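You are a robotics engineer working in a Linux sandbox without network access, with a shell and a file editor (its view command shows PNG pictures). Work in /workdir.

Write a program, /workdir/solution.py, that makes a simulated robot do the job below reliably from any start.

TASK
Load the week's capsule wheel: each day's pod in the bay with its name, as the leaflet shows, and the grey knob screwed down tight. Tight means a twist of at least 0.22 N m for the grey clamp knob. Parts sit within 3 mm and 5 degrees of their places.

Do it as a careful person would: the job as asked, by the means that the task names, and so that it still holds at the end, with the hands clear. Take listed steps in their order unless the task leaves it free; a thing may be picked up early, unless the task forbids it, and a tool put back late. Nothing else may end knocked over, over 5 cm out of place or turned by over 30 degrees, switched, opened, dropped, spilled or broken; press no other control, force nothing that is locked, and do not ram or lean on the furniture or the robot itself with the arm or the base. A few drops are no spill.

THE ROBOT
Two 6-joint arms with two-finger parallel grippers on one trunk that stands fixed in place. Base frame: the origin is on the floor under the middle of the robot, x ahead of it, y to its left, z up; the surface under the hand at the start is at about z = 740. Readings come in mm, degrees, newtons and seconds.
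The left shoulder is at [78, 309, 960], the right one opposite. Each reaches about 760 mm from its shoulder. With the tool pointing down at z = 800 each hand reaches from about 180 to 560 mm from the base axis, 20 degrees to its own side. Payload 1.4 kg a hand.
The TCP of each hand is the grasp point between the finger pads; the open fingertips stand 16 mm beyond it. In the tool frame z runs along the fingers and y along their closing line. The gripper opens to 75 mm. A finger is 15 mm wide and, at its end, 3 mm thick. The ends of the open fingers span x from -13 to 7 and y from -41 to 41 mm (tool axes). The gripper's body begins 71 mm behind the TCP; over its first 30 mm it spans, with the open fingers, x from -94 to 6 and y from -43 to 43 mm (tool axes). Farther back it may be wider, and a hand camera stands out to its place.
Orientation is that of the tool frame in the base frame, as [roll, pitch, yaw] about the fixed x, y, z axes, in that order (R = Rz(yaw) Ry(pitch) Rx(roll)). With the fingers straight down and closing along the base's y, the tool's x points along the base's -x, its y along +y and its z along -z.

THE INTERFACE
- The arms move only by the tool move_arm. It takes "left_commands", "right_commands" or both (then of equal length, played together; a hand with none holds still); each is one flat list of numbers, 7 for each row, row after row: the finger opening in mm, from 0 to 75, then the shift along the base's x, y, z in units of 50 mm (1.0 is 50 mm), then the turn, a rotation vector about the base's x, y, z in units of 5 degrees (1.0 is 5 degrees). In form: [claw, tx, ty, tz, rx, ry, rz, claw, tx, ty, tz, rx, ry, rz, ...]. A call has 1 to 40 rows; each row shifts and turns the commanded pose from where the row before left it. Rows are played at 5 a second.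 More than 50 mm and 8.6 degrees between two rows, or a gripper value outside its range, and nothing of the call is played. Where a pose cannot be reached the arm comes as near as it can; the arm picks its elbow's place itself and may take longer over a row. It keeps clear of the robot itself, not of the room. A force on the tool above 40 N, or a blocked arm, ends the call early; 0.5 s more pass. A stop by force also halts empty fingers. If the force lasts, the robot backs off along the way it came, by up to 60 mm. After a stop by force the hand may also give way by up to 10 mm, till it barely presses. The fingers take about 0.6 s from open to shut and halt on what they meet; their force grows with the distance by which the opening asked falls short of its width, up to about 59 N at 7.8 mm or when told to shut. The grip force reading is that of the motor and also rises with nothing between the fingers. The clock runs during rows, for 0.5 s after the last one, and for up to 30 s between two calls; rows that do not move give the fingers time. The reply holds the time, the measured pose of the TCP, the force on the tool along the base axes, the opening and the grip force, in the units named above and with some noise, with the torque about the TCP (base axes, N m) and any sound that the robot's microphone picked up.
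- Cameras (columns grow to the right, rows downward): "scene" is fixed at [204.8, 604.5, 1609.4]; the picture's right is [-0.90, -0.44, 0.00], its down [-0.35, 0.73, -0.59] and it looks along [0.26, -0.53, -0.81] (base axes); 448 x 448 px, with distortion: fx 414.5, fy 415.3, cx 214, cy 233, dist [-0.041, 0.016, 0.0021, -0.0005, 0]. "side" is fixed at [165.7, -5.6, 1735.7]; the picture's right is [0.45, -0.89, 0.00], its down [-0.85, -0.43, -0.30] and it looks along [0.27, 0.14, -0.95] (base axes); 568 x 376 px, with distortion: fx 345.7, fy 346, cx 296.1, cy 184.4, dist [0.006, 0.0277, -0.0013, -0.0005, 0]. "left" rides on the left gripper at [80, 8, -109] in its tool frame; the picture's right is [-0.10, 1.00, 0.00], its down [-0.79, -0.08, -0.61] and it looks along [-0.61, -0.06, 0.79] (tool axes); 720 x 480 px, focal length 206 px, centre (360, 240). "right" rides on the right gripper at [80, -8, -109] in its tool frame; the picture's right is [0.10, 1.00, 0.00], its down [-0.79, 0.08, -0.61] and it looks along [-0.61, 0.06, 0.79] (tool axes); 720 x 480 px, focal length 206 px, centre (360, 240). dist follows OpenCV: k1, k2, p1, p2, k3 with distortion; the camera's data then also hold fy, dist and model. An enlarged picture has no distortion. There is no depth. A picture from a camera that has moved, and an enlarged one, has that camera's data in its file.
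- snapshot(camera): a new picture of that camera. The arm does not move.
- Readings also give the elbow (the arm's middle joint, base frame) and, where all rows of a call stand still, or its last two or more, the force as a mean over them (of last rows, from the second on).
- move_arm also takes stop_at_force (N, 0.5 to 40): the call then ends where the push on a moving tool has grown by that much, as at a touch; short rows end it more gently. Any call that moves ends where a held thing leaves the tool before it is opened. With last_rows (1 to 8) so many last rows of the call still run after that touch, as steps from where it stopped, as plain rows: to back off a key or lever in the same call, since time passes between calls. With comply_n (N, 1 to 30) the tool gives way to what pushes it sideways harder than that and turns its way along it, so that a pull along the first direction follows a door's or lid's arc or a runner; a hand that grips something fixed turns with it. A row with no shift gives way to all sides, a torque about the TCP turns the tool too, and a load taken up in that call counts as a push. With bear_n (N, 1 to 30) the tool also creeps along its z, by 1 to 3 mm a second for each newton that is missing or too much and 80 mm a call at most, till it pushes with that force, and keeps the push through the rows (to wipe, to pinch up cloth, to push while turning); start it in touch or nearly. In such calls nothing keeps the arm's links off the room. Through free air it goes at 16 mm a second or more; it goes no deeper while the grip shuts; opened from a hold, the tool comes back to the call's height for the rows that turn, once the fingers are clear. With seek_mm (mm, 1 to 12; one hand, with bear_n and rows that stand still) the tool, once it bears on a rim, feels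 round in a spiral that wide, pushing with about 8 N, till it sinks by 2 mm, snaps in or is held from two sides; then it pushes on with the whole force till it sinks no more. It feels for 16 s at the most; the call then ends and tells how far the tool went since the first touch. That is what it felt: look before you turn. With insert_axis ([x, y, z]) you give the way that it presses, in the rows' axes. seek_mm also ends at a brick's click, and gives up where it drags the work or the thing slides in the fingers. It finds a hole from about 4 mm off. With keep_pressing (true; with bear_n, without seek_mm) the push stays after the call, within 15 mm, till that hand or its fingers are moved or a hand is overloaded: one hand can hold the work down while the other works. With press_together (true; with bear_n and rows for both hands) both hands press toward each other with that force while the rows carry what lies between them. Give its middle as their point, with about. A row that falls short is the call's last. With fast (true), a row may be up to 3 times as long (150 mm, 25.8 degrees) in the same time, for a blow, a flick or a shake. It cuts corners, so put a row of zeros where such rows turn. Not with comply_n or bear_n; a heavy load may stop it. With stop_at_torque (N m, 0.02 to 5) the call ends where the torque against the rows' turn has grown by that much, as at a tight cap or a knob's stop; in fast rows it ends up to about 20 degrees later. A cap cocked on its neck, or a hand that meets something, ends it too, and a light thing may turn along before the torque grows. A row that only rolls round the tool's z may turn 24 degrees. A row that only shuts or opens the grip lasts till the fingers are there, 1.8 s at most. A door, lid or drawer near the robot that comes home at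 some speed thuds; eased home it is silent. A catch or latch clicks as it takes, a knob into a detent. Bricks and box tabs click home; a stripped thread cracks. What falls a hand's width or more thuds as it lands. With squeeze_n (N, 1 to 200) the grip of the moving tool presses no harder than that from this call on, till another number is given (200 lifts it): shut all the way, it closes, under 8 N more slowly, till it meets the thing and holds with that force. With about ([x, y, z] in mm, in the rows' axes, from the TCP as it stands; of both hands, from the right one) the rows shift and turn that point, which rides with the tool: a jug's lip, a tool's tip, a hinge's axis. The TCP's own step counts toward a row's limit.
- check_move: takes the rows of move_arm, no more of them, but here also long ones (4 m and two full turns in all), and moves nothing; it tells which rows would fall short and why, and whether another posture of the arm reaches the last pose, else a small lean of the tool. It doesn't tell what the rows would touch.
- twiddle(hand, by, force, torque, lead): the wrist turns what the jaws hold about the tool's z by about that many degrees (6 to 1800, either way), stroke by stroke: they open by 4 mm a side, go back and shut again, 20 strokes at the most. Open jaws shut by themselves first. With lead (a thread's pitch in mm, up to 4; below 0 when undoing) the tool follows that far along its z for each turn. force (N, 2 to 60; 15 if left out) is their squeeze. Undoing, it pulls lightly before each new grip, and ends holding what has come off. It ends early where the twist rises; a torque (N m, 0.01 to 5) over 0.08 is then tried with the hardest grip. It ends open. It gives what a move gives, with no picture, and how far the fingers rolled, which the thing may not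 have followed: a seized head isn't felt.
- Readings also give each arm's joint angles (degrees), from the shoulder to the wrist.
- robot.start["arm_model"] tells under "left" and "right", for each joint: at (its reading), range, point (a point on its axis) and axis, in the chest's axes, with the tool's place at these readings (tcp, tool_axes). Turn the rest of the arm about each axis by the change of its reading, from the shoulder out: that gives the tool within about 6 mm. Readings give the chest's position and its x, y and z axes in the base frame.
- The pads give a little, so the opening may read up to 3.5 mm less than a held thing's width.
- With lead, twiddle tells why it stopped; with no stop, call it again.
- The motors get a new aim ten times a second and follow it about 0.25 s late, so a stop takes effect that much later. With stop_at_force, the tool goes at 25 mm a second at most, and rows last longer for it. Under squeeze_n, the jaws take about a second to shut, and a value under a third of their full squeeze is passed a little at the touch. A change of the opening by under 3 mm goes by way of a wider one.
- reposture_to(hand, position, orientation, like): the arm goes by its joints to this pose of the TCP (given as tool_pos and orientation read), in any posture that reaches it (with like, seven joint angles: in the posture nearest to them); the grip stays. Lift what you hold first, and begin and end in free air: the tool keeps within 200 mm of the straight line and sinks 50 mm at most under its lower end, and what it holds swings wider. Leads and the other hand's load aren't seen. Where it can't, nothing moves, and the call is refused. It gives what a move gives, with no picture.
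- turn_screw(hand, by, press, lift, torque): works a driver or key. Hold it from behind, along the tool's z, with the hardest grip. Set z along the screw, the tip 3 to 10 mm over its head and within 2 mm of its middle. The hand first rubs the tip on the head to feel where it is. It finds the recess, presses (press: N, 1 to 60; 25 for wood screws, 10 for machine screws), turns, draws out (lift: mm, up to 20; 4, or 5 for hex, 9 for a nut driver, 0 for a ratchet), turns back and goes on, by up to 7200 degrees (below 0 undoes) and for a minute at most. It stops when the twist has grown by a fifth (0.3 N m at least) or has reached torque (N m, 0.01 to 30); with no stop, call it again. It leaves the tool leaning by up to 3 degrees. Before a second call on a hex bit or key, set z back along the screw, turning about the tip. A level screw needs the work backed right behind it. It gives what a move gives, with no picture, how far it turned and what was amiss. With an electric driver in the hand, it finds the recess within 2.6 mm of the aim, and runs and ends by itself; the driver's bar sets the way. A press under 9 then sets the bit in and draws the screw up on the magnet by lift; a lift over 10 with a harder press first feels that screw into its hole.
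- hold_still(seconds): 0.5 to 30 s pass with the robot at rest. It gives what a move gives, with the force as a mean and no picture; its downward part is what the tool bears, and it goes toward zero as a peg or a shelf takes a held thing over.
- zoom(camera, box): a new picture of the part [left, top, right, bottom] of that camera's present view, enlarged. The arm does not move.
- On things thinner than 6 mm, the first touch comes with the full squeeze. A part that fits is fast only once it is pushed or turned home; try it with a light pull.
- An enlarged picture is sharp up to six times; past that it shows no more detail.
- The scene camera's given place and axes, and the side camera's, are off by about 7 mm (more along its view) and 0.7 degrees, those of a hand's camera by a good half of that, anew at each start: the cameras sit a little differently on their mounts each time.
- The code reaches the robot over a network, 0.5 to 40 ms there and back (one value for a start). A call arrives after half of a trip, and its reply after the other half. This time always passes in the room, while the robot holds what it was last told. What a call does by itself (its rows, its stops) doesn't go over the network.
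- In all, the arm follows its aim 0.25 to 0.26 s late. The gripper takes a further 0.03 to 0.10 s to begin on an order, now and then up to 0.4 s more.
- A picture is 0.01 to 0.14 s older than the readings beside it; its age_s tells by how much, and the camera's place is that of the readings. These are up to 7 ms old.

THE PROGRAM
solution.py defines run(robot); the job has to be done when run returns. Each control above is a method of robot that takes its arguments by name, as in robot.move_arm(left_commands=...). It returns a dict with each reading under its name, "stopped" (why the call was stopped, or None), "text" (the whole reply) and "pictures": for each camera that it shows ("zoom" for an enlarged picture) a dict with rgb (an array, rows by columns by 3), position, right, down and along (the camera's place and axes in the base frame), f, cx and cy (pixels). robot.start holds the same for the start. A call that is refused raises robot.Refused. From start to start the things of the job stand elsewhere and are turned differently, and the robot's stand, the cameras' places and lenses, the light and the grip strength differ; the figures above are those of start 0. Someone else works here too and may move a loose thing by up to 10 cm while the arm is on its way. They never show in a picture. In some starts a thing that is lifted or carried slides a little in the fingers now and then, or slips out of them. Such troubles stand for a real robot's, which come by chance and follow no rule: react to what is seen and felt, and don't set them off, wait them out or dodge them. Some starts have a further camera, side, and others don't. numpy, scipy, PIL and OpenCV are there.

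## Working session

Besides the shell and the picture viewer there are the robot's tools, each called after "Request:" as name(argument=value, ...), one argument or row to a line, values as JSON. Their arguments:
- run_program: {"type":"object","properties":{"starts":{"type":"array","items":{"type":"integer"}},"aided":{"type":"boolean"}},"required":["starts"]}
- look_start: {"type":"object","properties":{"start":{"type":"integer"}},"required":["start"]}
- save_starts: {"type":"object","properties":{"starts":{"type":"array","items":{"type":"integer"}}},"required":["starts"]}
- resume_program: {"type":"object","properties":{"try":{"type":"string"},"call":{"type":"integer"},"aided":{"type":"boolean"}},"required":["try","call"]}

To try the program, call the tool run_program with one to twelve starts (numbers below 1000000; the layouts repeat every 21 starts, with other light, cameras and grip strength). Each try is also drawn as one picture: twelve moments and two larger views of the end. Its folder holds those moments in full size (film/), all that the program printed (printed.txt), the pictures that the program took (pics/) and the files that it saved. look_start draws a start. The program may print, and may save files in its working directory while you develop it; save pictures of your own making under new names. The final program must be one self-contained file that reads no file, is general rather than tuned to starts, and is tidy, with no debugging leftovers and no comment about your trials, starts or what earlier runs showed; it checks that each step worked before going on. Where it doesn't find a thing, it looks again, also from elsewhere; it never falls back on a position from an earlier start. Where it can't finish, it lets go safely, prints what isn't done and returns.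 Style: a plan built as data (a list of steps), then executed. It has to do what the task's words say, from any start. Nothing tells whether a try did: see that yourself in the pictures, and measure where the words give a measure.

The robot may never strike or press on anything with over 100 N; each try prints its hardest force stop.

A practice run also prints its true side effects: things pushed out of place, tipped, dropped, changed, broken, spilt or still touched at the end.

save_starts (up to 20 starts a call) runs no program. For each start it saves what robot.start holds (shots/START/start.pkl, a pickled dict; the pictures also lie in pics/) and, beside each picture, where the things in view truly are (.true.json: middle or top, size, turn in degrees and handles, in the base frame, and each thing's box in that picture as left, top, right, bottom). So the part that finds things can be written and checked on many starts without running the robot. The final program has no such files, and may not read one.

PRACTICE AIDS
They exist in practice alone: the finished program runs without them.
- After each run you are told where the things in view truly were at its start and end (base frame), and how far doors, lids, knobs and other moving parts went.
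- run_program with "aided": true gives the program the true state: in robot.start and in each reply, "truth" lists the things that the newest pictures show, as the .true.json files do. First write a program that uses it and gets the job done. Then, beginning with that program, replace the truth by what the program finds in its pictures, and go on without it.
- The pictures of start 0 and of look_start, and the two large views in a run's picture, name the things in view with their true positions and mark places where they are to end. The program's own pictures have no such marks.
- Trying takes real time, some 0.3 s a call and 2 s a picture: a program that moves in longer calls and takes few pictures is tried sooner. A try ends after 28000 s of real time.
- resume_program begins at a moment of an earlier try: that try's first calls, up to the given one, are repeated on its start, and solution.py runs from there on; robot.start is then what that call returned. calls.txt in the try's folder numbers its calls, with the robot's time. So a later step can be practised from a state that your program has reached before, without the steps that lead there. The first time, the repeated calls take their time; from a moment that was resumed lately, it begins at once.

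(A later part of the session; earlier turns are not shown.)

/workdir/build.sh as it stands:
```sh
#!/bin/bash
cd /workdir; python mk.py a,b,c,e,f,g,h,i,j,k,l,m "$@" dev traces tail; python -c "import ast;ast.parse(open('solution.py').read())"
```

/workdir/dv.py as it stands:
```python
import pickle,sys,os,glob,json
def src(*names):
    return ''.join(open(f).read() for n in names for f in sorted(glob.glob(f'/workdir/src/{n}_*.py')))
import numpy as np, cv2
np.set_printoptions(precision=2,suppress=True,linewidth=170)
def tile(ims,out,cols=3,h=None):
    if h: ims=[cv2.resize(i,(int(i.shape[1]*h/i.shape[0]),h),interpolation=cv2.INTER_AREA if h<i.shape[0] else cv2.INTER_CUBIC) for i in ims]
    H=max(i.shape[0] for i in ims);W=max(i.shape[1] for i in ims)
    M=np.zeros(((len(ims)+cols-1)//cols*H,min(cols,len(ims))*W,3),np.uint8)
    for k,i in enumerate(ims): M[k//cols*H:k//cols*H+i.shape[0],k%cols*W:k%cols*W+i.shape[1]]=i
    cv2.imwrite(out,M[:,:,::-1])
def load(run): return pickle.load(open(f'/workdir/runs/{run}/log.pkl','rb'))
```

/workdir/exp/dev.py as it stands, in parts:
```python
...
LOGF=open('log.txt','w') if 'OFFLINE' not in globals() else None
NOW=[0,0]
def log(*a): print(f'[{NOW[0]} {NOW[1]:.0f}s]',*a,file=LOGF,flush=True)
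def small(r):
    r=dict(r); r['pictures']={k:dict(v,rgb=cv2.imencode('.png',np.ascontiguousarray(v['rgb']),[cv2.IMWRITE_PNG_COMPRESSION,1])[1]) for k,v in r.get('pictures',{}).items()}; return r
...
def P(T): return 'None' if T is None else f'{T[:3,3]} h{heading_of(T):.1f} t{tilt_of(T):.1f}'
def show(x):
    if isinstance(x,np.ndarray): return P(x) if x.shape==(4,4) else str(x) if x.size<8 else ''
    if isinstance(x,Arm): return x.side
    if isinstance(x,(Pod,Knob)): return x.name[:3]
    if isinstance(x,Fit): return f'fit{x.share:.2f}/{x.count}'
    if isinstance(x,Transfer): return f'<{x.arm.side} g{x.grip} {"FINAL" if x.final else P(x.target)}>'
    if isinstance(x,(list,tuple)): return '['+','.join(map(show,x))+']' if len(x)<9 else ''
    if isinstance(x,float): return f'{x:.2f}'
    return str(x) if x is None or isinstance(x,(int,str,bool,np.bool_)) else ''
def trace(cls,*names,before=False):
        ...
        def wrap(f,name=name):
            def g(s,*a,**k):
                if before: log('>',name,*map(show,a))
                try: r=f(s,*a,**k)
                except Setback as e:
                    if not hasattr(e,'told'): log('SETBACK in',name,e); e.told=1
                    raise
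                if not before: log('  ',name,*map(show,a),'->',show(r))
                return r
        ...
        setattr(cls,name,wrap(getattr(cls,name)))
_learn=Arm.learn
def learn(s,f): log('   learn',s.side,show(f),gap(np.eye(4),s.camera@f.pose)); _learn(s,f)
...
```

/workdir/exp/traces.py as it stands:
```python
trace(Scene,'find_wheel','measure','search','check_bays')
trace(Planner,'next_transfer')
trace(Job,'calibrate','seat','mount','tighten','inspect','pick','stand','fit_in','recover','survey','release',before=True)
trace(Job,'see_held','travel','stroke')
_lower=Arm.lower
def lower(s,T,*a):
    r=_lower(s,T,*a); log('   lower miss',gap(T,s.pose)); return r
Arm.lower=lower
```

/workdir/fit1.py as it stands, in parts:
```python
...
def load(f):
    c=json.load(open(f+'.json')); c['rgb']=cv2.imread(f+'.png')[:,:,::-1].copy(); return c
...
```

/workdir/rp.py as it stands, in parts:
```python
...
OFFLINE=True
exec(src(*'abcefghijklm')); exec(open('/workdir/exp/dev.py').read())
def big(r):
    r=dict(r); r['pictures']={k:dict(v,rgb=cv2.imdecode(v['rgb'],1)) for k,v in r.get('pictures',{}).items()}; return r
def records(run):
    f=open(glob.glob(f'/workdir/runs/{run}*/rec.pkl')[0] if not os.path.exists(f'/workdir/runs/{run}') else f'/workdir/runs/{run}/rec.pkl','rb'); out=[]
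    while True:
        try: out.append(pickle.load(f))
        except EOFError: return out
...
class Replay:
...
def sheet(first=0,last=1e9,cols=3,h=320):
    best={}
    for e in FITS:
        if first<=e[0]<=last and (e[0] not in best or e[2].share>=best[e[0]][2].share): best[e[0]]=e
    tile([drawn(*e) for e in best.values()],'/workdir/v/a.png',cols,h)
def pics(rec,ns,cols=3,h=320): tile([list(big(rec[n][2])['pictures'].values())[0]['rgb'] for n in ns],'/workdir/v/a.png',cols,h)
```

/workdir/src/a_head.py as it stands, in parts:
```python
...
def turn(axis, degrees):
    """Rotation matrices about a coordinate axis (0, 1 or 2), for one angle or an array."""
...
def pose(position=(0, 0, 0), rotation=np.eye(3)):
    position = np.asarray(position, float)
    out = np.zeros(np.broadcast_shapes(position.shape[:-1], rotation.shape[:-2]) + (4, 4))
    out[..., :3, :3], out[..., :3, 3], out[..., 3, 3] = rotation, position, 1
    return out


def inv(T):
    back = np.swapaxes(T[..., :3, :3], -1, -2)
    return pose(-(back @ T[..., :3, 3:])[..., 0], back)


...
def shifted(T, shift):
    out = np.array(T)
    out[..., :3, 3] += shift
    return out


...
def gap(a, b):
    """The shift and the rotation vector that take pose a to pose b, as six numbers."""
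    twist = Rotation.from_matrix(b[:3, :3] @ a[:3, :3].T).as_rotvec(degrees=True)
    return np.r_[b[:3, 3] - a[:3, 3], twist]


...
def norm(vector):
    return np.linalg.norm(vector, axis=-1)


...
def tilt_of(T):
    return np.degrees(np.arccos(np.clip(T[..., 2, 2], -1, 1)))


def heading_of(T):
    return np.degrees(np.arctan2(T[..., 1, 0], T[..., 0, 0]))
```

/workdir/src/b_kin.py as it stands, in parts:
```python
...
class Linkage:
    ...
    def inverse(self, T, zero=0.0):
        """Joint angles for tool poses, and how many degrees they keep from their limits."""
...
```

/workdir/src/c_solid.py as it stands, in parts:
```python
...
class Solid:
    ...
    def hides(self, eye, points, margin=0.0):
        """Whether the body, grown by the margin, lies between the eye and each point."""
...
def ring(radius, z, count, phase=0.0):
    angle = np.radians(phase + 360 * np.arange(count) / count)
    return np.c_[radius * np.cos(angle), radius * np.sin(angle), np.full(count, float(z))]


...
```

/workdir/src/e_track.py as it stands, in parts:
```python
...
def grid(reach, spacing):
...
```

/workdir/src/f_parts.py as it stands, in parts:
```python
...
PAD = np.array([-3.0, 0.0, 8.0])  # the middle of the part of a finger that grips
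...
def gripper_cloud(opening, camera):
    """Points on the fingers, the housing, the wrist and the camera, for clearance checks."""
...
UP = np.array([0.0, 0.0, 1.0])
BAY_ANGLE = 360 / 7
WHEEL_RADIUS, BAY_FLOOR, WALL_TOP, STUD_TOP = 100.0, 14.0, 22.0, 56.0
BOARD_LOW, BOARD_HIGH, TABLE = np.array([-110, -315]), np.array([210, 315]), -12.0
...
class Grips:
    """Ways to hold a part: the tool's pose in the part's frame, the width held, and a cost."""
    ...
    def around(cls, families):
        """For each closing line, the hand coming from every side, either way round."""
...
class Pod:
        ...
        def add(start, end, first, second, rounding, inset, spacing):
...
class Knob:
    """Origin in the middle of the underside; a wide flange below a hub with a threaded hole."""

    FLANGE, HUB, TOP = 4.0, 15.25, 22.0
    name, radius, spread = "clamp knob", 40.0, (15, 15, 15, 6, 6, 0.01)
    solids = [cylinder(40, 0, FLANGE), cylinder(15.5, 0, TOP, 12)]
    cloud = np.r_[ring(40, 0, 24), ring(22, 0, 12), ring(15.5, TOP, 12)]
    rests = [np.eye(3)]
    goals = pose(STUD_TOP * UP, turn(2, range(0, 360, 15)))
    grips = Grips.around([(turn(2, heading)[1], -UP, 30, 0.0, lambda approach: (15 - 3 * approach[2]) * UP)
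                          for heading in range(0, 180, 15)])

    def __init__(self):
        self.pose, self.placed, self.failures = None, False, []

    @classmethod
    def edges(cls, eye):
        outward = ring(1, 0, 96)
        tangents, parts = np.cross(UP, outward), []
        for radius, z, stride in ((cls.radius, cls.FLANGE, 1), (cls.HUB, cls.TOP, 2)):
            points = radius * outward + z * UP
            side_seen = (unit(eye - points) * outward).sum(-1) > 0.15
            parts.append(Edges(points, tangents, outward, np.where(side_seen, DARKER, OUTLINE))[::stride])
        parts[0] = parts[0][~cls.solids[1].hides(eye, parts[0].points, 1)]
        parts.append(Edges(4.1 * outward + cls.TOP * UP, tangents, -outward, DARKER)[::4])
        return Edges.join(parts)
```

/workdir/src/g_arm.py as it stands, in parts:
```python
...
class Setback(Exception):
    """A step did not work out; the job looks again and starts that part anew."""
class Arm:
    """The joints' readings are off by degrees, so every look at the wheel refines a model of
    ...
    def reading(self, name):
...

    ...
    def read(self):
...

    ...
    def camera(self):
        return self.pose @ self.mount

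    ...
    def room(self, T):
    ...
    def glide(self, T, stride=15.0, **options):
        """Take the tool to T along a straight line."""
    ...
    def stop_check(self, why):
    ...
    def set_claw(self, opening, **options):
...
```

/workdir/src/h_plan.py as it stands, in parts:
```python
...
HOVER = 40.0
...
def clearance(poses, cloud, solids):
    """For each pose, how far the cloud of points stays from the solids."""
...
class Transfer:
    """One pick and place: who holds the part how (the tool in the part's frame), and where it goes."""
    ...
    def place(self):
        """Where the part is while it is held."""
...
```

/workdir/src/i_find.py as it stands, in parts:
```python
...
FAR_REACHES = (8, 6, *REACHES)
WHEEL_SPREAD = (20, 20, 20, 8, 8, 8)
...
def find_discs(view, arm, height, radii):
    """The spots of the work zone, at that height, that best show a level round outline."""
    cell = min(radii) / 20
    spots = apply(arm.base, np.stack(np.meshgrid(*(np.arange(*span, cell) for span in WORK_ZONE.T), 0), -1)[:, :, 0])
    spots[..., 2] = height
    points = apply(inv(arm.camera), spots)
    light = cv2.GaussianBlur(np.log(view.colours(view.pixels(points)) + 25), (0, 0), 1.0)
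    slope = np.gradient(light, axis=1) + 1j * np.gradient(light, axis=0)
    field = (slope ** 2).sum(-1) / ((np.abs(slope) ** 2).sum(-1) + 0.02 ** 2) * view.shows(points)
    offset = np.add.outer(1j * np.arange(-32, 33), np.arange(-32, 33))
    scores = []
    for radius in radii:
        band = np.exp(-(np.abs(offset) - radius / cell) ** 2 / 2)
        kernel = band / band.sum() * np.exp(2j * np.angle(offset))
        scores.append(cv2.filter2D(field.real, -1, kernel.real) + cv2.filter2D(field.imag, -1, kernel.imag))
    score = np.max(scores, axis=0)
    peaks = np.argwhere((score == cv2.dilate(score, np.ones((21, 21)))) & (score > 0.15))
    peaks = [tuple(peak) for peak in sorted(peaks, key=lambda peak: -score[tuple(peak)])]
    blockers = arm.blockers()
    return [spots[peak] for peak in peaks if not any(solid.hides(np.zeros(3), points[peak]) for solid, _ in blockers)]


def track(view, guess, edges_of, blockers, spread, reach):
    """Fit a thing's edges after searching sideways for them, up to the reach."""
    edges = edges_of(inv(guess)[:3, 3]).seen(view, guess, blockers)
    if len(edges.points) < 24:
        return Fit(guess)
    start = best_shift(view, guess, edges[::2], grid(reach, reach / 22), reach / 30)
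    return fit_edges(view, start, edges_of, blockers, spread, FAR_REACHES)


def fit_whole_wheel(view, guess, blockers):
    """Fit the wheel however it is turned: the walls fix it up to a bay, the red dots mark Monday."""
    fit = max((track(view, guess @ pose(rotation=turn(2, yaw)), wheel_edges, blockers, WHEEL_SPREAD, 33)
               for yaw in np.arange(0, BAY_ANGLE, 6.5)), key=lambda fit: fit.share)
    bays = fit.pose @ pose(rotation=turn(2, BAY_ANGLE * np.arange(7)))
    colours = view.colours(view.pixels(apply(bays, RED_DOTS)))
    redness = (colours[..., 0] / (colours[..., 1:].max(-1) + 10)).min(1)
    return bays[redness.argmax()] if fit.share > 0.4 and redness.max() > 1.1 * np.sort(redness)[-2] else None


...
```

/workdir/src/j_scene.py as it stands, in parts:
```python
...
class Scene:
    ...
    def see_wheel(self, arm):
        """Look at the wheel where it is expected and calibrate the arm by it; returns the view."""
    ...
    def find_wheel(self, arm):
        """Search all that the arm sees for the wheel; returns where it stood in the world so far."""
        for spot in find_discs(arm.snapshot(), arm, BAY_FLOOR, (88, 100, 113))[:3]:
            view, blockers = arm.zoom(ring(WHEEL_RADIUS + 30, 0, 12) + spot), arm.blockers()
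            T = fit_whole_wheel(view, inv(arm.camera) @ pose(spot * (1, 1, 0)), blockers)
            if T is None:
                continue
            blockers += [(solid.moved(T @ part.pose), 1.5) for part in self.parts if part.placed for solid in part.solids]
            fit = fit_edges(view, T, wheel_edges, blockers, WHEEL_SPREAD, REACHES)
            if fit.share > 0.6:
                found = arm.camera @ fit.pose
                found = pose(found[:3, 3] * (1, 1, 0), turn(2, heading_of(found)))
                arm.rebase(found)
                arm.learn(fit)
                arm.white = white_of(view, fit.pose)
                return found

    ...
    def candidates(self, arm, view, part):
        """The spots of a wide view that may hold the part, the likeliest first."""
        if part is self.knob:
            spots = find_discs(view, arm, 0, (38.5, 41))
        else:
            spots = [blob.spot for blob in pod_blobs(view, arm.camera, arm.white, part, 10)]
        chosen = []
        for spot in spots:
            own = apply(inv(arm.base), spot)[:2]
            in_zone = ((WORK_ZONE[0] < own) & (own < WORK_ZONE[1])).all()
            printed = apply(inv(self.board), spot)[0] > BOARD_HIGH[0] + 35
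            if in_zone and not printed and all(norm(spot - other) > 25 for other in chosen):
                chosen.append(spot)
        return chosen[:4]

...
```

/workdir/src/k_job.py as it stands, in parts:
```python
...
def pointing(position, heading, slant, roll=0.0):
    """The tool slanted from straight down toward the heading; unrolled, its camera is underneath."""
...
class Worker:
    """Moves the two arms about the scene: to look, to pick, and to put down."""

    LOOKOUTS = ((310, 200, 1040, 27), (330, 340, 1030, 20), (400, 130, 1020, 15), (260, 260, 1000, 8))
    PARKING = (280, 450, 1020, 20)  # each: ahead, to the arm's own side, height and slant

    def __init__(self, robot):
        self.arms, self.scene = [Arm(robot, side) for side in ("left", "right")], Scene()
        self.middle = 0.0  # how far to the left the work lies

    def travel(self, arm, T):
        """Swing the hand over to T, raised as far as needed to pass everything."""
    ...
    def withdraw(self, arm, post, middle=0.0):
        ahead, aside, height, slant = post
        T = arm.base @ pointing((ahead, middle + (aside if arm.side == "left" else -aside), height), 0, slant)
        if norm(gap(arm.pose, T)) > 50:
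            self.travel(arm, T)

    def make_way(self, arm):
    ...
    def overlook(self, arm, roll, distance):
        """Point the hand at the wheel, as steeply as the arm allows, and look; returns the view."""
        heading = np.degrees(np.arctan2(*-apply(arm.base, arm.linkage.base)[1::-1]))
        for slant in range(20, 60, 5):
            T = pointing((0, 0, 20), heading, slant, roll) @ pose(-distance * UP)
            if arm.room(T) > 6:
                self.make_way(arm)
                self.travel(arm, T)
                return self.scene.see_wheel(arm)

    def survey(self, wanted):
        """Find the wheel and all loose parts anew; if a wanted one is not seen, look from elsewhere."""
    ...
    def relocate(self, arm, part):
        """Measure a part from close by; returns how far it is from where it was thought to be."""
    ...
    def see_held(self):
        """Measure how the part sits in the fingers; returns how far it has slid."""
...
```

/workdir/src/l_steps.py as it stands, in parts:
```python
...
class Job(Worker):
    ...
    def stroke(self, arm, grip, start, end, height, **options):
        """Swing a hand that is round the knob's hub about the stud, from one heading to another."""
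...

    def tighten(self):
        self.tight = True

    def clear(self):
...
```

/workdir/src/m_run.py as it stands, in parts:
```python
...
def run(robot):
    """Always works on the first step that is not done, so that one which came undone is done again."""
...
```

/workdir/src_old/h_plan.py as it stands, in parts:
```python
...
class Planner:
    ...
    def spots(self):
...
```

```bash
cd /workdir; ls src; wc -l runs/015_start6/log.txt; grep -n -E "SETBACK|STOP|SOUND|cpu|> (seat|mount|inspect|stand|recover)|check_bays" runs/015_start6/log.txt | cut -c1-150; sed -n 1,95p runs/015_start6/log.txt | cut -c1-170
```

```text
a_head.py
b_kin.py
c_solid.py
e_track.py
f_parts.py
g_arm.py
h_plan.py
i_find.py
j_scene.py
k_job.py
l_steps.py
m_run.py
609 runs/015_start6/log.txt
28:[35 54s] > seat Mon
78:[75 91s]    check_bays left  -> [Mon]
79:[75 91s] > seat Tue
125:[110 127s]    check_bays left  -> [Mon,Tue]
126:[110 127s] > seat Wed
158:[134 152s] > stand [-165.   90.    2.] h90.0 t0.0
209:[175 194s]    check_bays left  -> [Mon,Tue,Wed]
210:[175 194s] > seat Thu
241:[196 217s] > stand [-165.   90.    2.] h180.0 t0.0
333:[278 312s]    check_bays left  -> [Mon,Tue,Wed,Thu]
334:[278 312s] > seat Fri
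364:[298 334s] > stand [-165.  -90.    2.] h120.0 t0.0
429:[345 391s]    check_bays left  -> [Mon,Tue,Wed,Thu,Fri]
430:[345 391s] > seat Sat
458:[363 414s] > stand [-165.  -90.    2.] h120.0 t0.0
504:[399 462s]    check_bays left  -> [Mon,Tue,Wed,Sat]
505:[399 462s] > seat Sun
550:[433 500s]    check_bays left  -> [Mon,Wed,Thu,Sun]
551:[433 500s] > inspect
554:[435 503s]    check_bays left  -> [Mon,Tue,Wed,Thu,Sat,Sun]
558:[438 511s]    check_bays right  -> [Mon,Tue,Fri,Sun]
559:[438 511s] > mount
609:[476 555s] cpu 57
[0 0s] > calibrate
[1 4s]    travel right [ 280. -450.  268.] h180.0 t160.0 -> None
[2 6s]    travel left [310. 200. 288.] h180.0 t153.0 -> None
[4 6s]    learn left fit0.97/581 [  0.    0.  -21.3   3.1   3.2  -0.1]
[4 6s]    find_wheel left -> [486.9 190.3  -0. ] h2.6 t0.0
[5 9s]    travel left [-65.4  20.  207.9] h163.0 t160.0 -> None
[6 9s]    learn left fit0.98/584 [-1.5 -7.7  0.8  0.6  0.4 -0.1]
[7 12s]    travel left [-52.3  16.  170.4] h101.5 t160.0 -> None
[8 12s]    learn left fit0.99/594 [ 1.1 -0.   0.7  0.1 -0.4 -0.2]
[9 16s]    travel left [-42.5  13.  142.2] h-135.5 t160.0 -> None
[10 16s]    learn left fit0.97/573 [ 0.8 -0.4  0.2 -0.1 -0.1  0.2]
[11 19s]    travel left [-194.9  268.8  268. ] h177.4 t160.0 -> None
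[12 23s]    travel right [310.   -9.7 288. ] h180.0 t153.0 -> None
[16 23s]    find_wheel right -> None
[17 28s]    travel right [ 330.  -149.7  278. ] h180.0 t160.0 -> None
[21 28s]    find_wheel right -> None
[22 36s]    travel right [400.   60.3 268. ] h180.0 t165.0 -> None
[26 36s]    find_wheel right -> None
[27 44s]    travel right [260.  -69.7 248. ] h180.0 t172.0 -> None
[29 44s]    learn right fit0.96/383 [ 0.   0.  14.2  3.6 -0.7  0. ]
[29 44s]    find_wheel right -> [498.9 180.5   0. ] h-1.9 t0.0
[30 47s]    travel right [-64.9 -76.1 193.2] h-130.5 t150.0 -> None
[31 47s]    learn right fit0.96/529 [ 0.1 11.   7.5  1.6 -0.4 -0.1]
[32 50s]    travel right [-43.9 -51.4 165. ] h167.1 t155.0 -> None
[33 50s]    learn right fit0.98/583 [ 4.2  3.4  0.2  1.  -0.3 -0. ]
[34 54s]    travel right [-35.7 -41.8 137.8] h-68.1 t155.0 -> None
[35 54s]    learn right fit0.97/573 [-2.4  3.8  0.9  0.2 -0.6  0. ]
[35 54s] > seat Mon
[35 54s] > survey Mon
[36 58s]    travel right [-182.1 -206.2  288. ] h-178.1 t153.0 -> None
[37 60s]    travel left [-168.1  198.   288. ] h177.4 t153.0 -> None
[38 60s]    learn left fit0.99/590 [-1.5 -0.5 -1.4  0.2  0.1 -0.1]
[41 60s]    learn right fit0.98/591 [ 0.   0.  13.8  0.6 -0.7  0. ]
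[41 60s]    find_wheel right -> [8.1 4.2 0. ] h-0.3 t0.0
[44 60s]    measure right Mon [-150.7 -154.9   10. ] -> [-152.7 -159.8    1.9] h74.9 t1.3
[45 60s]    measure left Tue [-19.1 358.8  10. ] -> [-11.1 357.5   2. ] h166.3 t0.5
[46 60s]    measure left Wed [162.2  35.1  10. ] -> [160.6  40.6  13.1] h177.5 t0.9
[47 60s]    measure left Thu [122.4 301.8  10. ] -> [119.3 302.8  12.6] h-105.1 t0.6
[48 60s]    measure right Fri [-154.3  -33.9   10. ] -> [-148.6  -31.5    2.9] h-172.8 t0.3
[49 60s]    measure left Sat [-103.8  327.6   10. ] -> [-104.7  324.6   11.7] h170.7 t17.8
[50 60s]    measure right Sun [-168.  -159.2   10. ] -> None
[51 60s]    measure left Sun [-133.3 -273.6   10. ] -> [-130.2 -273.4   10.6] h-123.0 t13.0
[52 60s]    measure left cla [124.3 193.8   0. ] -> [124.4 194.7  -1.5] h0.0 t0.3
[52 60s]    search [left,right] [Mon,Tue,Wed,Thu,Fri,Sat,Sun,cla] -> []
[52 60s]    next_transfer True -> <left g[[-0.  1.  0.  0.]
 [ 1.  0.  0.  3.]
 [ 0.  0. -1. 16.]
 [ 0.  0.  0.  1.]] FINAL>
[52 60s] > pick <left g[[-0.  1.  0.  0.]
 [ 1.  0.  0.  3.]
 [ 0.  0. -1. 16.]
 [ 0.  0.  0.  1.]] FINAL>
[53 68s]    travel right [-205.4 -613.3  284.6] h-178.2 t159.8 -> None
[54 71s]    travel left [-155.5 -158.4   58.6] h164.9 t178.7 -> None
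[55 71s]    learn left fit0.89/354 [-0.5 -1.6  0.6 -0.4 -0.2 -0.2]
[56 71s]    measure left Mon [-153.1 -159.9    2.6] [-153.1 -159.9    2.6] h74.9 t1.3 -> [-152.4 -159.8    1.2] h75.1 t1.9
[59 74s]    measure left Mon [-152.4 -159.8    1.2] [-152.4 -159.8    1.2] h75.1 t1.9 -> [-152.2 -159.7    1.5] h74.9 t1.4
[62 77s]    measure left Mon [-153.6 -158.9   39.9] [-153.6 -158.9   39.9] h74.9 t1.6 -> [-153.7 -158.8   40.4] h75.4 t2.1
[62 77s]    see_held -> 1.04
[62 77s]    next_transfer True -> <left g[[ 0.   1.   0.   0.1]
 [ 1.  -0.   0.   3.9]
 [ 0.   0.  -1.  13.6]
 [ 0.   0.   0.   1. ]] FINAL>
[62 77s] > fit_in [-52.   0.  28.] h180.0 t0.0
[63 81s]    travel left [-52.1  -3.9  79.1] h-90.3 t179.8 -> None
[64 81s]    learn left fit0.96/402 [0.6 1.  0.1 0.1 0.  0.2]
[65 81s]    measure left Mon [-52.8  -0.7  69.1] [-52.8  -0.7  69.1] h180.0 t0.6 -> [-52.8  -0.7  69.2] h-180.0 t0.6
[65 81s]    see_held -> 0.25
[67 85s]    lower miss [-1.1  0.1 -0.3 -0.1  0.3 -0.1]
[68 85s]    learn left fit0.96/394 [-0.  -0.4  0.2  0.   0.  -0. ]
[69 85s]    measure left Mon [-53.1   0.4  39.1] [-53.1   0.4  39.1] h179.9 t0.3 -> [-53.1   0.5  39. ] h179.9 t0.4
[69 85s]    see_held -> 0.14
[71 87s]    learn left fit0.95/379 [ 0.2 -0.2 -0.1  0.1 -0.1  0. ]
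[72 87s]    measure left Mon [-52.4  -0.1  28.5] [-52.4  -0.1  28.5] h179.9 t0.4 -> [-52.9   2.4  26.1] h-179.5 t1.4
[72 87s]    see_held -> 4.03
[72 87s] > release 4.00
[75 91s]    learn left fit0.95/427 [-0.3 -0.6  0.   0.  -0.  -0.1]
[75 91s]    check_bays left  -> [Mon]
[75 91s] > seat Tue
[75 91s] > survey Tue
[76 95s]    travel left [-168.1  198.   288. ] h177.4 t153.0 -> None
[77 99s]    travel right [-188.1 -181.9  301.5] h-178.1 t152.8 -> None
[78 99s]    learn left fit0.99/512 [-0.2 -0.3 -0.1 -0.   0.  -0. ]
[79 99s]    learn right fit0.99/509 [ 0.6  5.8  3.5  0.3 -0.2  0.2]
[82 99s]    measure left Tue [-18.8 359.2  10. ] -> [-11.4 357.5   1.9] h166.3 t0.5
[83 99s]    measure left Wed [164.4  34.9  10. ] -> [161.1  40.4  12.6] h177.4 t1.0
[84 99s]    measure left Thu [120.6 301.2  10. ] -> [119.1 302.9  12.5] h-105.1 t0.6
[85 99s]    measure right Fri [-153.5  -33.7   10. ] -> [-148.   -30.6    1.5] h-171.3 t3.6
[86 99s]    measure left Sat [-104.1  327.6   10. ] -> [-105.   324.5   11.8] h170.7 t17.8
[87 99s]    measure left Sun [-132.9 -273.9   10. ] -> [-130.1 -273.5   10.9] h-122.9 t13.0
[88 99s]    measure left cla [124.3 193.8   0. ] -> [124.2 194.8  -1.4] h-0.0 t0.3
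[88 99s]    search [left,right] [Tue,Wed,Thu,Fri,Sat,Sun,cla] -> []
[88 99s]    next_transfer True -> <left g[[-0.  1.  0.  0.]
 [ 1.  0.  0.  3.]
 [ 0.  0. -1. 16.]
```

View /workdir/runs/015_start6/film.png

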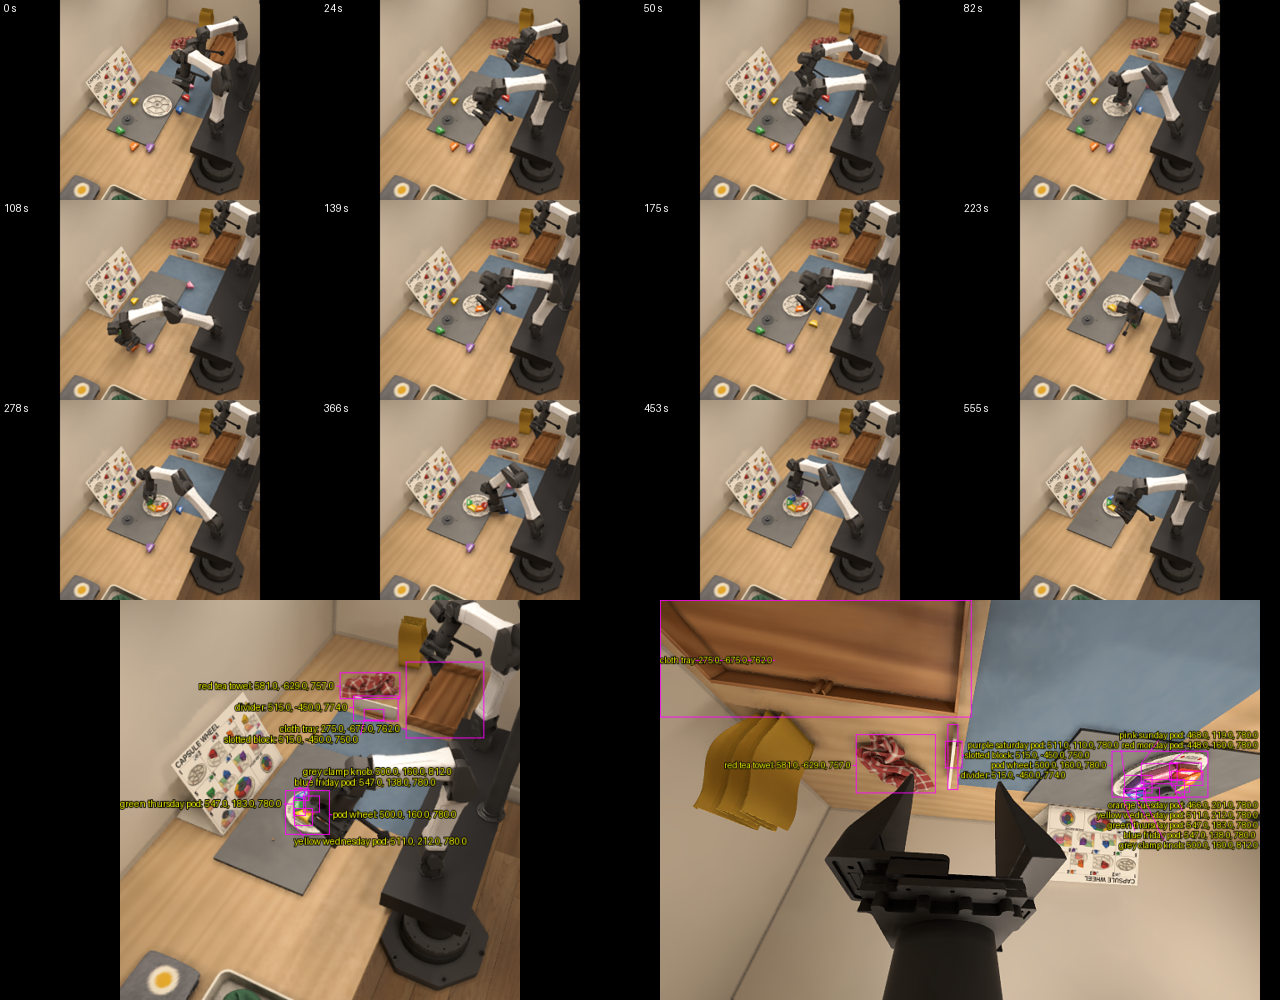

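```bash
cd /workdir; python - <<'E'
p='exp/dev.py'; s=open(p).read()
s=s.replace("""f'<{x.arm.side} g{x.grip} {"FINAL" if x.final else P(x.target)}>'""","""f'<{x.arm.side} {x.part.name[:3]} w{x.width} slant{180-tilt_of(x.target@x.grip):.0f} room{x.arm.room(x.target@x.grip):.0f} {"FINAL" if x.final else P(x.target)}>'""")
s=s.replace("log('  ',name,*map(show,a),'->',show(r))","log('  ',name,*map(show,a[:3] if name!='measure' or len(a)<4 else a[:2]),'->',show(r),*([gap(a[3],r)] if name=='measure' and len(a)>3 and r is not None else []),LAST[0] if name=='measure' else '')")
s=s.replace("_learn=Arm.learn","""LAST=['']
_fe=fit_edges
def fit_edges(view,*a):
    f=_fe(view,*a)
    if len(LAST)<2 or LAST[1] is not view or f.share>LAST[2]: LAST[:]=show(f),view,f.share
    return f
_learn=Arm.learn""")
open(p,'w').write(s)
E
cat > t2.py <<'E'
from rp import *
import rp
rec=records(sys.argv[1]); a,b=int(sys.argv[2]),int(sys.argv[3])
_log=rp.log
rp.log=lambda *x: _log(*x) if a<=NOW[0]<=b else None
try: run(Replay(rec,b+1))
except End: pass
sheet(a,b,int(sys.argv[4]) if len(sys.argv)>4 else 3)
E
python t2.py 015_start6 12 29; cp v/a.png v/b.png; python - <<'E'
from rp import *
import rp
rec=records('015_start6'); pics(rec,[13,18,23,28],2,400)
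for n in (11,12,17,22,27): print(rec[n][2]['right_tool_pos'],rec[n][2]['right_orientation'],rec[n][2]['clock'])
a=cv2.imread('v/a.png');b=cv2.imread('v/b.png'); tile([a[:,:,::-1],b[:,:,::-1]],'v/a.png',2,700)
E
grep "learn right" runs/015_start6/log.txt | cut -c1-100
```

```text
[12 23s]    travel right [310.   -9.7 288. ] h180.0 t153.0 -> None 
[16 0s]    find_wheel right -> None 
[17 28s]    travel right [ 330.  -149.7  278. ] h180.0 t160.0 -> None 
[21 0s]    find_wheel right -> None 
[22 36s]    travel right [400.   60.3 268. ] h180.0 t165.0 -> None 
[26 0s]    find_wheel right -> None 
[27 44s]    travel right [260.  -69.7 248. ] h180.0 t172.0 -> None 
[29 0s]    learn right fit0.96/383 [ 0.   0.  14.2  3.6 -0.7  0. ]
[29 0s]    find_wheel right -> [498.9 180.5   0. ] h-1.9 t0.0 
[281.8, -451.5, 1024.6] [-179.1, 21.3, -179.6] 19.0
[309.7, -12.3, 1043.8] [179.3, 27.5, 179.7] 22.7
[328.9, -148.1, 1036.7] [179.4, 21.2, 179.9] 28.1
[431.0, 92.2, 975.7] [169.0, 24.1, 176.1] 36.0
[260.7, -68.6, 1010.8] [178.5, 9.1, 179.5] 43.7
[29 44s]    learn right fit0.96/383 [ 0.   0.  14.2  3.6 -0.7  0. ]
[31 47s]    learn right fit0.96/529 [ 0.1 11.   7.5  1.6 -0.4 -0.1]
[33 50s]    learn right fit0.98/583 [ 4.2  3.4  0.2  1.  -0.3 -0. ]
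[35 54s]    learn right fit0.97/573 [-2.4  3.8  0.9  0.2 -0.6  0. ]
[41 60s]    learn right fit0.98/591 [ 0.   0.  13.8  0.6 -0.7  0. ]
[79 99s]    learn right fit0.99/509 [ 0.6  5.8  3.5  0.3 -0.2  0.2]
[114 134s]    learn right fit0.99/470 [ 0.2  0.7  0.9 -0.  -0.   0. ]
[144 168s]    learn right fit1.00/460 [ 0.1 -0.4 -0.1 -0.1  0.1 -0. ]
[179 201s]    learn right fit0.99/400 [-0.1 -0.2 -0.1 -0.1  0.1  0. ]
[206 233s]    learn right fit0.99/401 [-0.3  0.7  0.2 -0.   0.   0.1]
[282 319s]    learn right fit0.99/331 [ 0.8 -0.2  0.3 -0.   0.  -0. ]
[307 351s]    learn right fit0.99/343 [ 0.   0.2  0.6 -0.  -0.   0. ]
[349 399s]    learn right fit1.00/272 [ 0.1  0.5  0.2  0.   0.  -0. ]
[372 430s]    learn right fit0.99/272 [-0.7  0.3 -0.  -0.   0.1  0.1]
[403 469s]    learn right fit1.00/213 [ 0.3 -0.6 -0.1 -0.1  0.1 -0.1]
[438 511s]    learn right fit0.99/185 [-1.5 -0.6 -0.9  0.2 -0.  -0. ]
[442 515s]    learn right fit0.89/127 [ 2.6  3.5  4.9  0.4 -0.4 -0.1]
```

View /workdir/v/a.png

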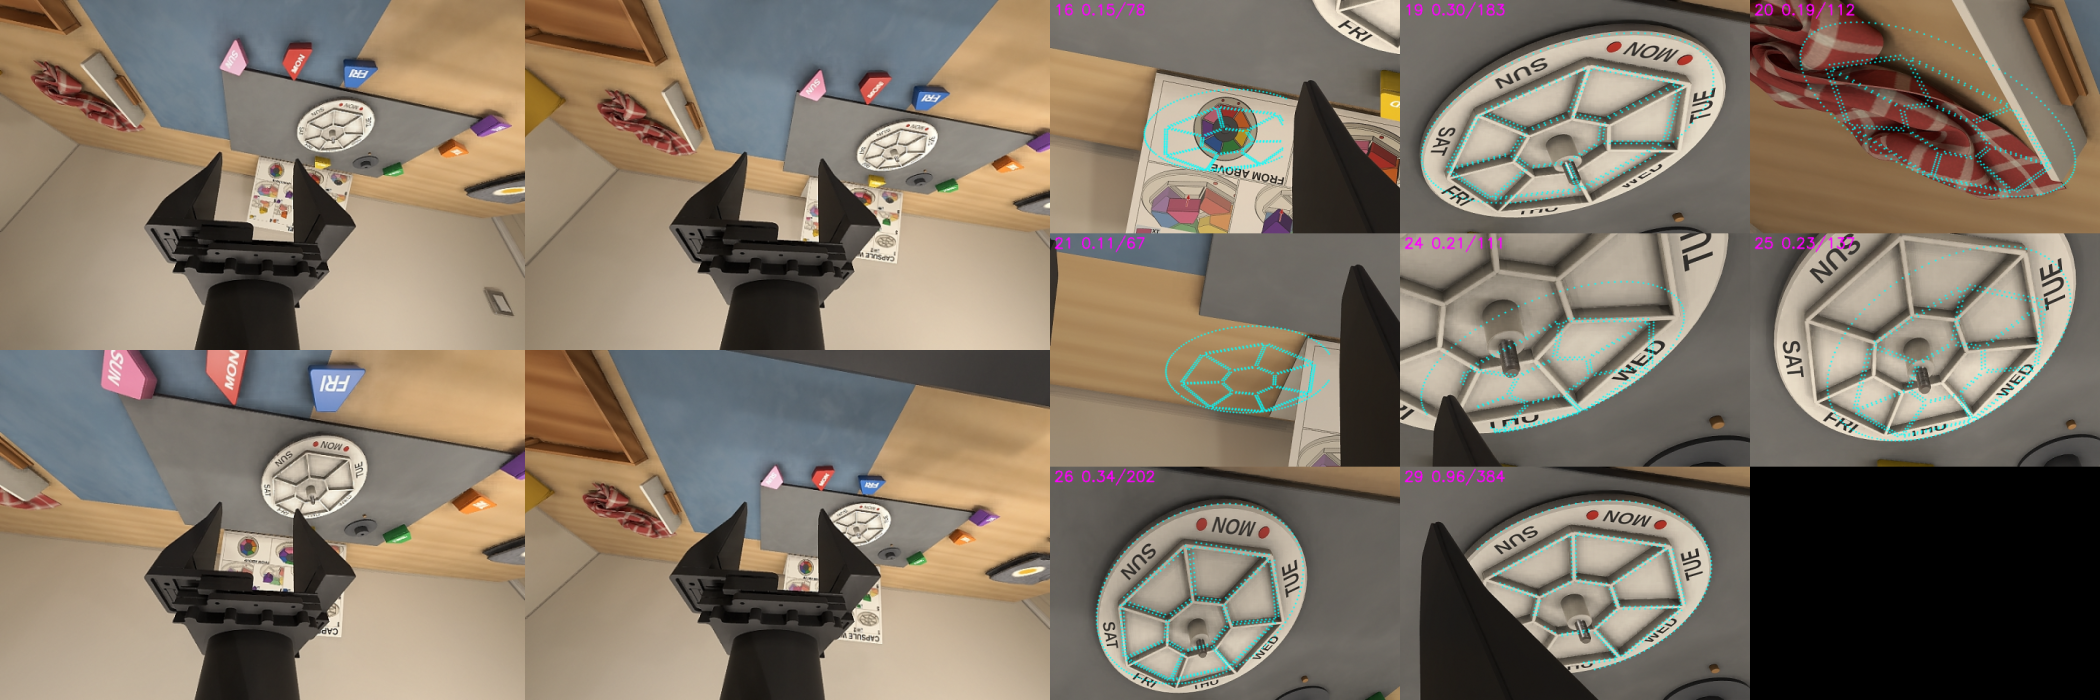

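```bash
cd /workdir; python - <<'E'
p='src/i_find.py'; s=open(p).read()
s=s.replace('''    """The spots of the work zone, at that height, that best show a level round outline."""''','''    """The spots of the work zone, at that height, that best show a level round outline, with its radius."""''')
s=s.replace('''    return [spots[peak] for peak in peaks if not any(solid.hides(np.zeros(3), points[peak]) for solid, _ in blockers)]
''','''    return [(spots[peak], radii[np.argmax([layer[peak] for layer in scores])]) for peak in peaks
            if not any(solid.hides(np.zeros(3), points[peak]) for solid, _ in blockers)]
''').replace("np.add.outer(1j * np.arange(-32, 33), np.arange(-32, 33))","np.add.outer(1j * np.arange(-35, 36), np.arange(-35, 36))")
s=s.replace('''    fit = max((track(view, guess @ pose(rotation=turn(2, yaw)), wheel_edges, blockers, WHEEL_SPREAD, 33)
               for yaw in np.arange(0, BAY_ANGLE, 6.5)), key=lambda fit: fit.share)
''','''    rim = fit_edges(view, guess, rim_edges, blockers, (40, 40, 40, 6, 6, 0.01), (24, 18, 12, 8, 6)).pose
    fit = max((track(view, start @ pose(rotation=turn(2, yaw)), wheel_edges, blockers, WHEEL_SPREAD, 14)
               for start in (guess, rim) for yaw in np.arange(0, BAY_ANGLE, 6.5)), key=lambda fit: fit.share)
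    fit = fit_edges(view, fit.pose, wheel_edges, blockers, WHEEL_SPREAD, FAR_REACHES)
''').replace("grid(reach, reach / 22), reach / 30)","grid(reach, max(1, reach / 22)), max(0.7, reach / 30))")
open(p,'w').write(s)
p='src/j_scene.py'; s=open(p).read()
s=s.replace('''        for spot in find_discs(arm.snapshot(), arm, BAY_FLOOR, (88, 100, 113))[:3]:
            view, blockers = arm.zoom(ring(WHEEL_RADIUS + 30, 0, 12) + spot), arm.blockers()
            T = fit_whole_wheel(view, inv(arm.camera) @ pose(spot * (1, 1, 0)), blockers)
''','''        for spot, radius in find_discs(arm.snapshot(), arm, BAY_FLOOR, range(84, 125, 5))[:3]:
            view, blockers = arm.zoom(ring(radius + 25, 0, 12) + spot), arm.blockers()
            middle = spot + (1 - WHEEL_RADIUS / radius) * (arm.camera[:3, 3] - spot)
            T = fit_whole_wheel(view, inv(arm.camera) @ pose(middle - BAY_FLOOR * UP), blockers)
''').replace("spots = find_discs(view, arm, 0, (38.5, 41))","spots = [spot for spot, _ in find_discs(view, arm, 0, (38.5, 41))]")
open(p,'w').write(s)
E
cat > t3.py <<'E'
from rp import *
import rp,time
rp.log=lambda *a:None
rec=records('015_start6'); rng=np.random.default_rng(1)
class R:
    start=big(rec[0][2])
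    def __init__(s,n,z): s.n,s.z=n,z
    def snapshot(s,camera): return big(rec[s.n][2])
    def zoom(s,camera,box): s.box=box; return big(rec[s.z][2])
for h,m,n,z in(('left',2,3,4),('right',12,13,14),('right',17,18,19),('right',22,23,26),('right',27,28,29)):
    res='';t=time.time()
    for k in range(6):
        a=Arm(R(n,z),h); a.reply=rec[m][2]
        if k: a.errors[a.ZERO]=rng.normal(0,1.2,6)
        sp=find_discs(a.snapshot(),a,BAY_FLOOR,range(84,125,5))
        r=Scene().find_wheel(a); res+=f' {sp[0][1]}'+('+' if r is not None and abs(heading_of(r))<9 else '-')
    print(h,n,res,round(time.time()-t))
for h,s in(('left',1),('right',-1)):
    a=Arm(R(0,0),h)
    for x,y,z,p in (*Worker.LOOKOUTS,(380,150,1000,20),(260,260,1010,12)): print(h,(x,y,z,p),[round(float(a.linkage.inverse(pointing((x,m+s*y,z),0,p))[1])) for m in(-20,0,100,230)])
E
python t3.py
```

```text
left 3  94+ 89+ 89+ 94+ 94+ 99+ 12
right 13  109+ 114+ 114+ 114+ 109+ 109+ 13
right 18  114+ 124+ 119+ 109+ 114+ 114+ 13
right 23  84- 124- 89- 124- 89- 89- 22
right 28  114+ 124+ 119+ 114+ 119+ 114+ 11
left (310, 200, 1040, 27) [23, 23, 24, 22]
left (330, 340, 1030, 20) [20, 20, 18, 11]
left (400, 130, 1020, 15) [10, 12, 16, 16]
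left (260, 260, 1000, 8) [14, 14, 14, 13]
left (380, 150, 1000, 20) [24, 25, 28, 27]
left (260, 260, 1010, 12) [14, 14, 14, 14]
right (310, 200, 1040, 27) [23, 23, 20, 8]
right (330, 340, 1030, 20) [20, 20, 20, 17]
right (400, 130, 1020, 15) [13, 12, 0, -73]
right (260, 260, 1000, 8) [14, 14, 14, 10]
right (380, 150, 1000, 20) [26, 25, 18, -26]
right (260, 260, 1010, 12) [14, 14, 14, 10]
```

```bash
cd /workdir; python - <<'E'
p='src/j_scene.py'; s=open(p).read()
s=s.replace("range(84, 125, 5))[:3]","range(84, 135, 5))[:3]")
open(p,'w').write(s)
p='src/k_job.py'; s=open(p).read()
s=s.replace("(400, 130, 1020, 15), (260, 260, 1000, 8))","(370, 170, 1000, 20), (260, 260, 1010, 12))")
s=s.replace("        if norm(gap(arm.pose, T)) > 50:\n","        if norm(gap(arm.pose, T)) > 50 and arm.room(T) > 0:\n")
s=s.replace('''            self.scene.see_wheel(arm)
            self.see_held()
            if held.place[2, 3] - target''','''            self.scene.see_wheel(arm)
            if held.place[2, 3] - target''')
open(p,'w').write(s)
p='src/l_steps.py'; s=open(p).read()
s=s.replace('''    def tighten(self):
        self.tight = True
''','''    def best_swing(self):
        """The arm and the grip that can swing farthest about the stud, with the first and last heading."""
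        headings, obstacles, options = np.arange(-360, 361, 5), self.scene.obstacles(self.scene.knob), []
        for arm, slant in itertools.product(self.arms, range(-45, 46, 5)):
            tool = pointing((0, 0, 0), 0, slant)
            grip = pose(Knob.pad_at(tool[:3, 2]), tool[:3, :3]) @ pose(-PAD)
            tools = pose(POD_TOP * UP, turn(2, headings)) @ grip
            fine = np.minimum(arm.room(tools), arm.room(shifted(tools, 10 * UP))) > 6
            if fine.any():
                fine[fine] = clearance(tools[fine], gripper_cloud(52, arm.mount), obstacles) > 3
            marks = np.flatnonzero(np.diff(np.r_[False, fine, False])).reshape(-1, 2)
            for first, last in headings[marks - (0, 1)]:
                span = min(last - first, 150)
                middle = (first + last) / 2
                options.append((span + 0.1 * (last - first) - 2 * abs(slant), arm, grip, middle + span / 2, middle - span / 2))
        if not options:
            raise Setback("neither hand can swing about the stud")
        return max(options, key=lambda option: option[0])[1:]

    def tighten(self):
        knob, scene = self.scene.knob, self.scene
        arm, grip, start, end = self.best_swing()
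        log('swing',arm.side,180-tilt_of(grip),start,end)
        self.make_way(arm)
        arm.claw = 52.0
        self.travel(arm, pose((knob.pose[2, 3] + 30) * UP, turn(2, start)) @ grip)
        scene.see_wheel(arm)
        arm.stop_check(arm.glide(pose(knob.pose[2, 3] * UP, turn(2, start)) @ grip, 8))
        for _ in range(30):
            if not scene.see_wheel(arm):
                raise Setback("the wheel is not where it was")
            self.relocate(arm, knob)
            height = knob.pose[2, 3]
            knob.pose = pose(height * UP)
            save(self)
            arm.stop_check(arm.set_claw(0))
            taken = inv(pose(height * UP, turn(2, start))) @ arm.pose
            log('grip',gap(grip,taken),arm.width)
            why = self.stroke(arm, taken, start, end, height - 5, stop_at_torque=0.15)
            log('after',P(arm.pose@inv(taken)),arm.reading('moment')*100,arm.reading('contact_force'))
            if why:
                log(arm.reply['text'][-400:]); scene.see_wheel(arm); save(self)
                if height<43.5: arm.set_claw(52); break
            arm.set_claw(52)
            arm.stop_check(self.stroke(arm, grip, heading_of(arm.pose @ inv(grip) @ pose(rotation=turn(2,-(start+end)/2)))+(start+end)/2, start, height))
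        arm.glide(shifted(arm.pose, HOVER * UP), 10)
        self.tight = True
''')
open(p,'w').write(s)
p='src/f_parts.py'; s=open(p).read()
s=s.replace('''    grips = Grips.around([(turn(2, heading)[1], -UP, 30, 0.0, lambda approach: (15 - 3 * approach[2]) * UP)
                          for heading in range(0, 180, 15)])

    def __init__(self):
        self.pose, self.placed, self.failures = None, False, []
''','''
    def __init__(self):
        self.grips = Grips.around([(turn(2, heading)[1], -UP, 30, 0.0, self.pad_at) for heading in range(0, 180, 15)])
        self.pose, self.placed, self.failures = None, False, []

    @staticmethod
    def pad_at(approach):
        return (15 - 3 * approach[2]) * UP
''').replace("WHEEL_RADIUS, BAY_FLOOR, WALL_TOP, STUD_TOP = 100.0, 14.0, 22.0, 56.0","WHEEL_RADIUS, BAY_FLOOR, WALL_TOP, POD_TOP, STUD_TOP = 100.0, 14.0, 22.0, 42.0, 56.0")
open(p,'w').write(s)
E
cat >> exp/dev.py <<'E'
def save(job):
    if LOGF is None: return
    sc=job.scene; h=sc.held
    st=dict(arms=[{k:v for k,v in vars(a).items() if k not in('robot','linkage','wide','reply')} for a in job.arms],start=small(job.arms[0].robot.start),
        parts=[(p.pose,p.placed) for p in sc.parts],board=sc.board,job={k:v for k,v in vars(job).items() if isinstance(v,(int,float,bool))},
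        held=h and (job.arms.index(h.arm),sc.parts.index(h.part),h.grip,h.width,h.target,h.final))
    pickle.dump(st,open(f'state_{NOW[0]}.pkl','wb')); log('saved')
def restore(robot,path):
    st=pickle.load(open(path,'rb')); now=robot.start; s0=dict(st['start']); s0['pictures']={k:dict(v,rgb=cv2.imdecode(v['rgb'],1)) for k,v in s0['pictures'].items()}
    robot.start=s0; job=Job(robot); sc=job.scene; NOW[0]=int(path.split('_')[-1][:-4])
    r=robot.hold_still(seconds=.5)
    for a,d in zip(job.arms,st['arms']): vars(a).update(d); a.reply=r
    for p,(T,pl) in zip(sc.parts,st['parts']): p.pose,p.placed=T,pl
    sc.board=st['board']; vars(job).update(st['job']); job.calibrated=list(job.arms)
    if st['held']: i,j,*rest=st['held']; sc.held=Transfer(job.arms[i],sc.parts[j],*rest)
    return job
E
cat > exp/traces.py <<'E'
trace(Scene,'find_wheel','measure','search','check_bays')
trace(Planner,'next_transfer')
def saving(name):
    f=getattr(Job,name)
    def g(s,*a): save(s); return f(s,*a)
    setattr(Job,name,g)
for n in('seat','mount','tighten'): saving(n)
trace(Job,'calibrate','seat','mount','tighten','inspect','pick','stand','fit_in','recover','survey','release',before=True)
trace(Job,'travel')
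_lower=Arm.lower
def lower(s,T,*a):
    r=_lower(s,T,*a); log('   lower miss',gap(T,s.pose)); return r
Arm.lower=lower
E
./build.sh
```

```text
(no output)
```

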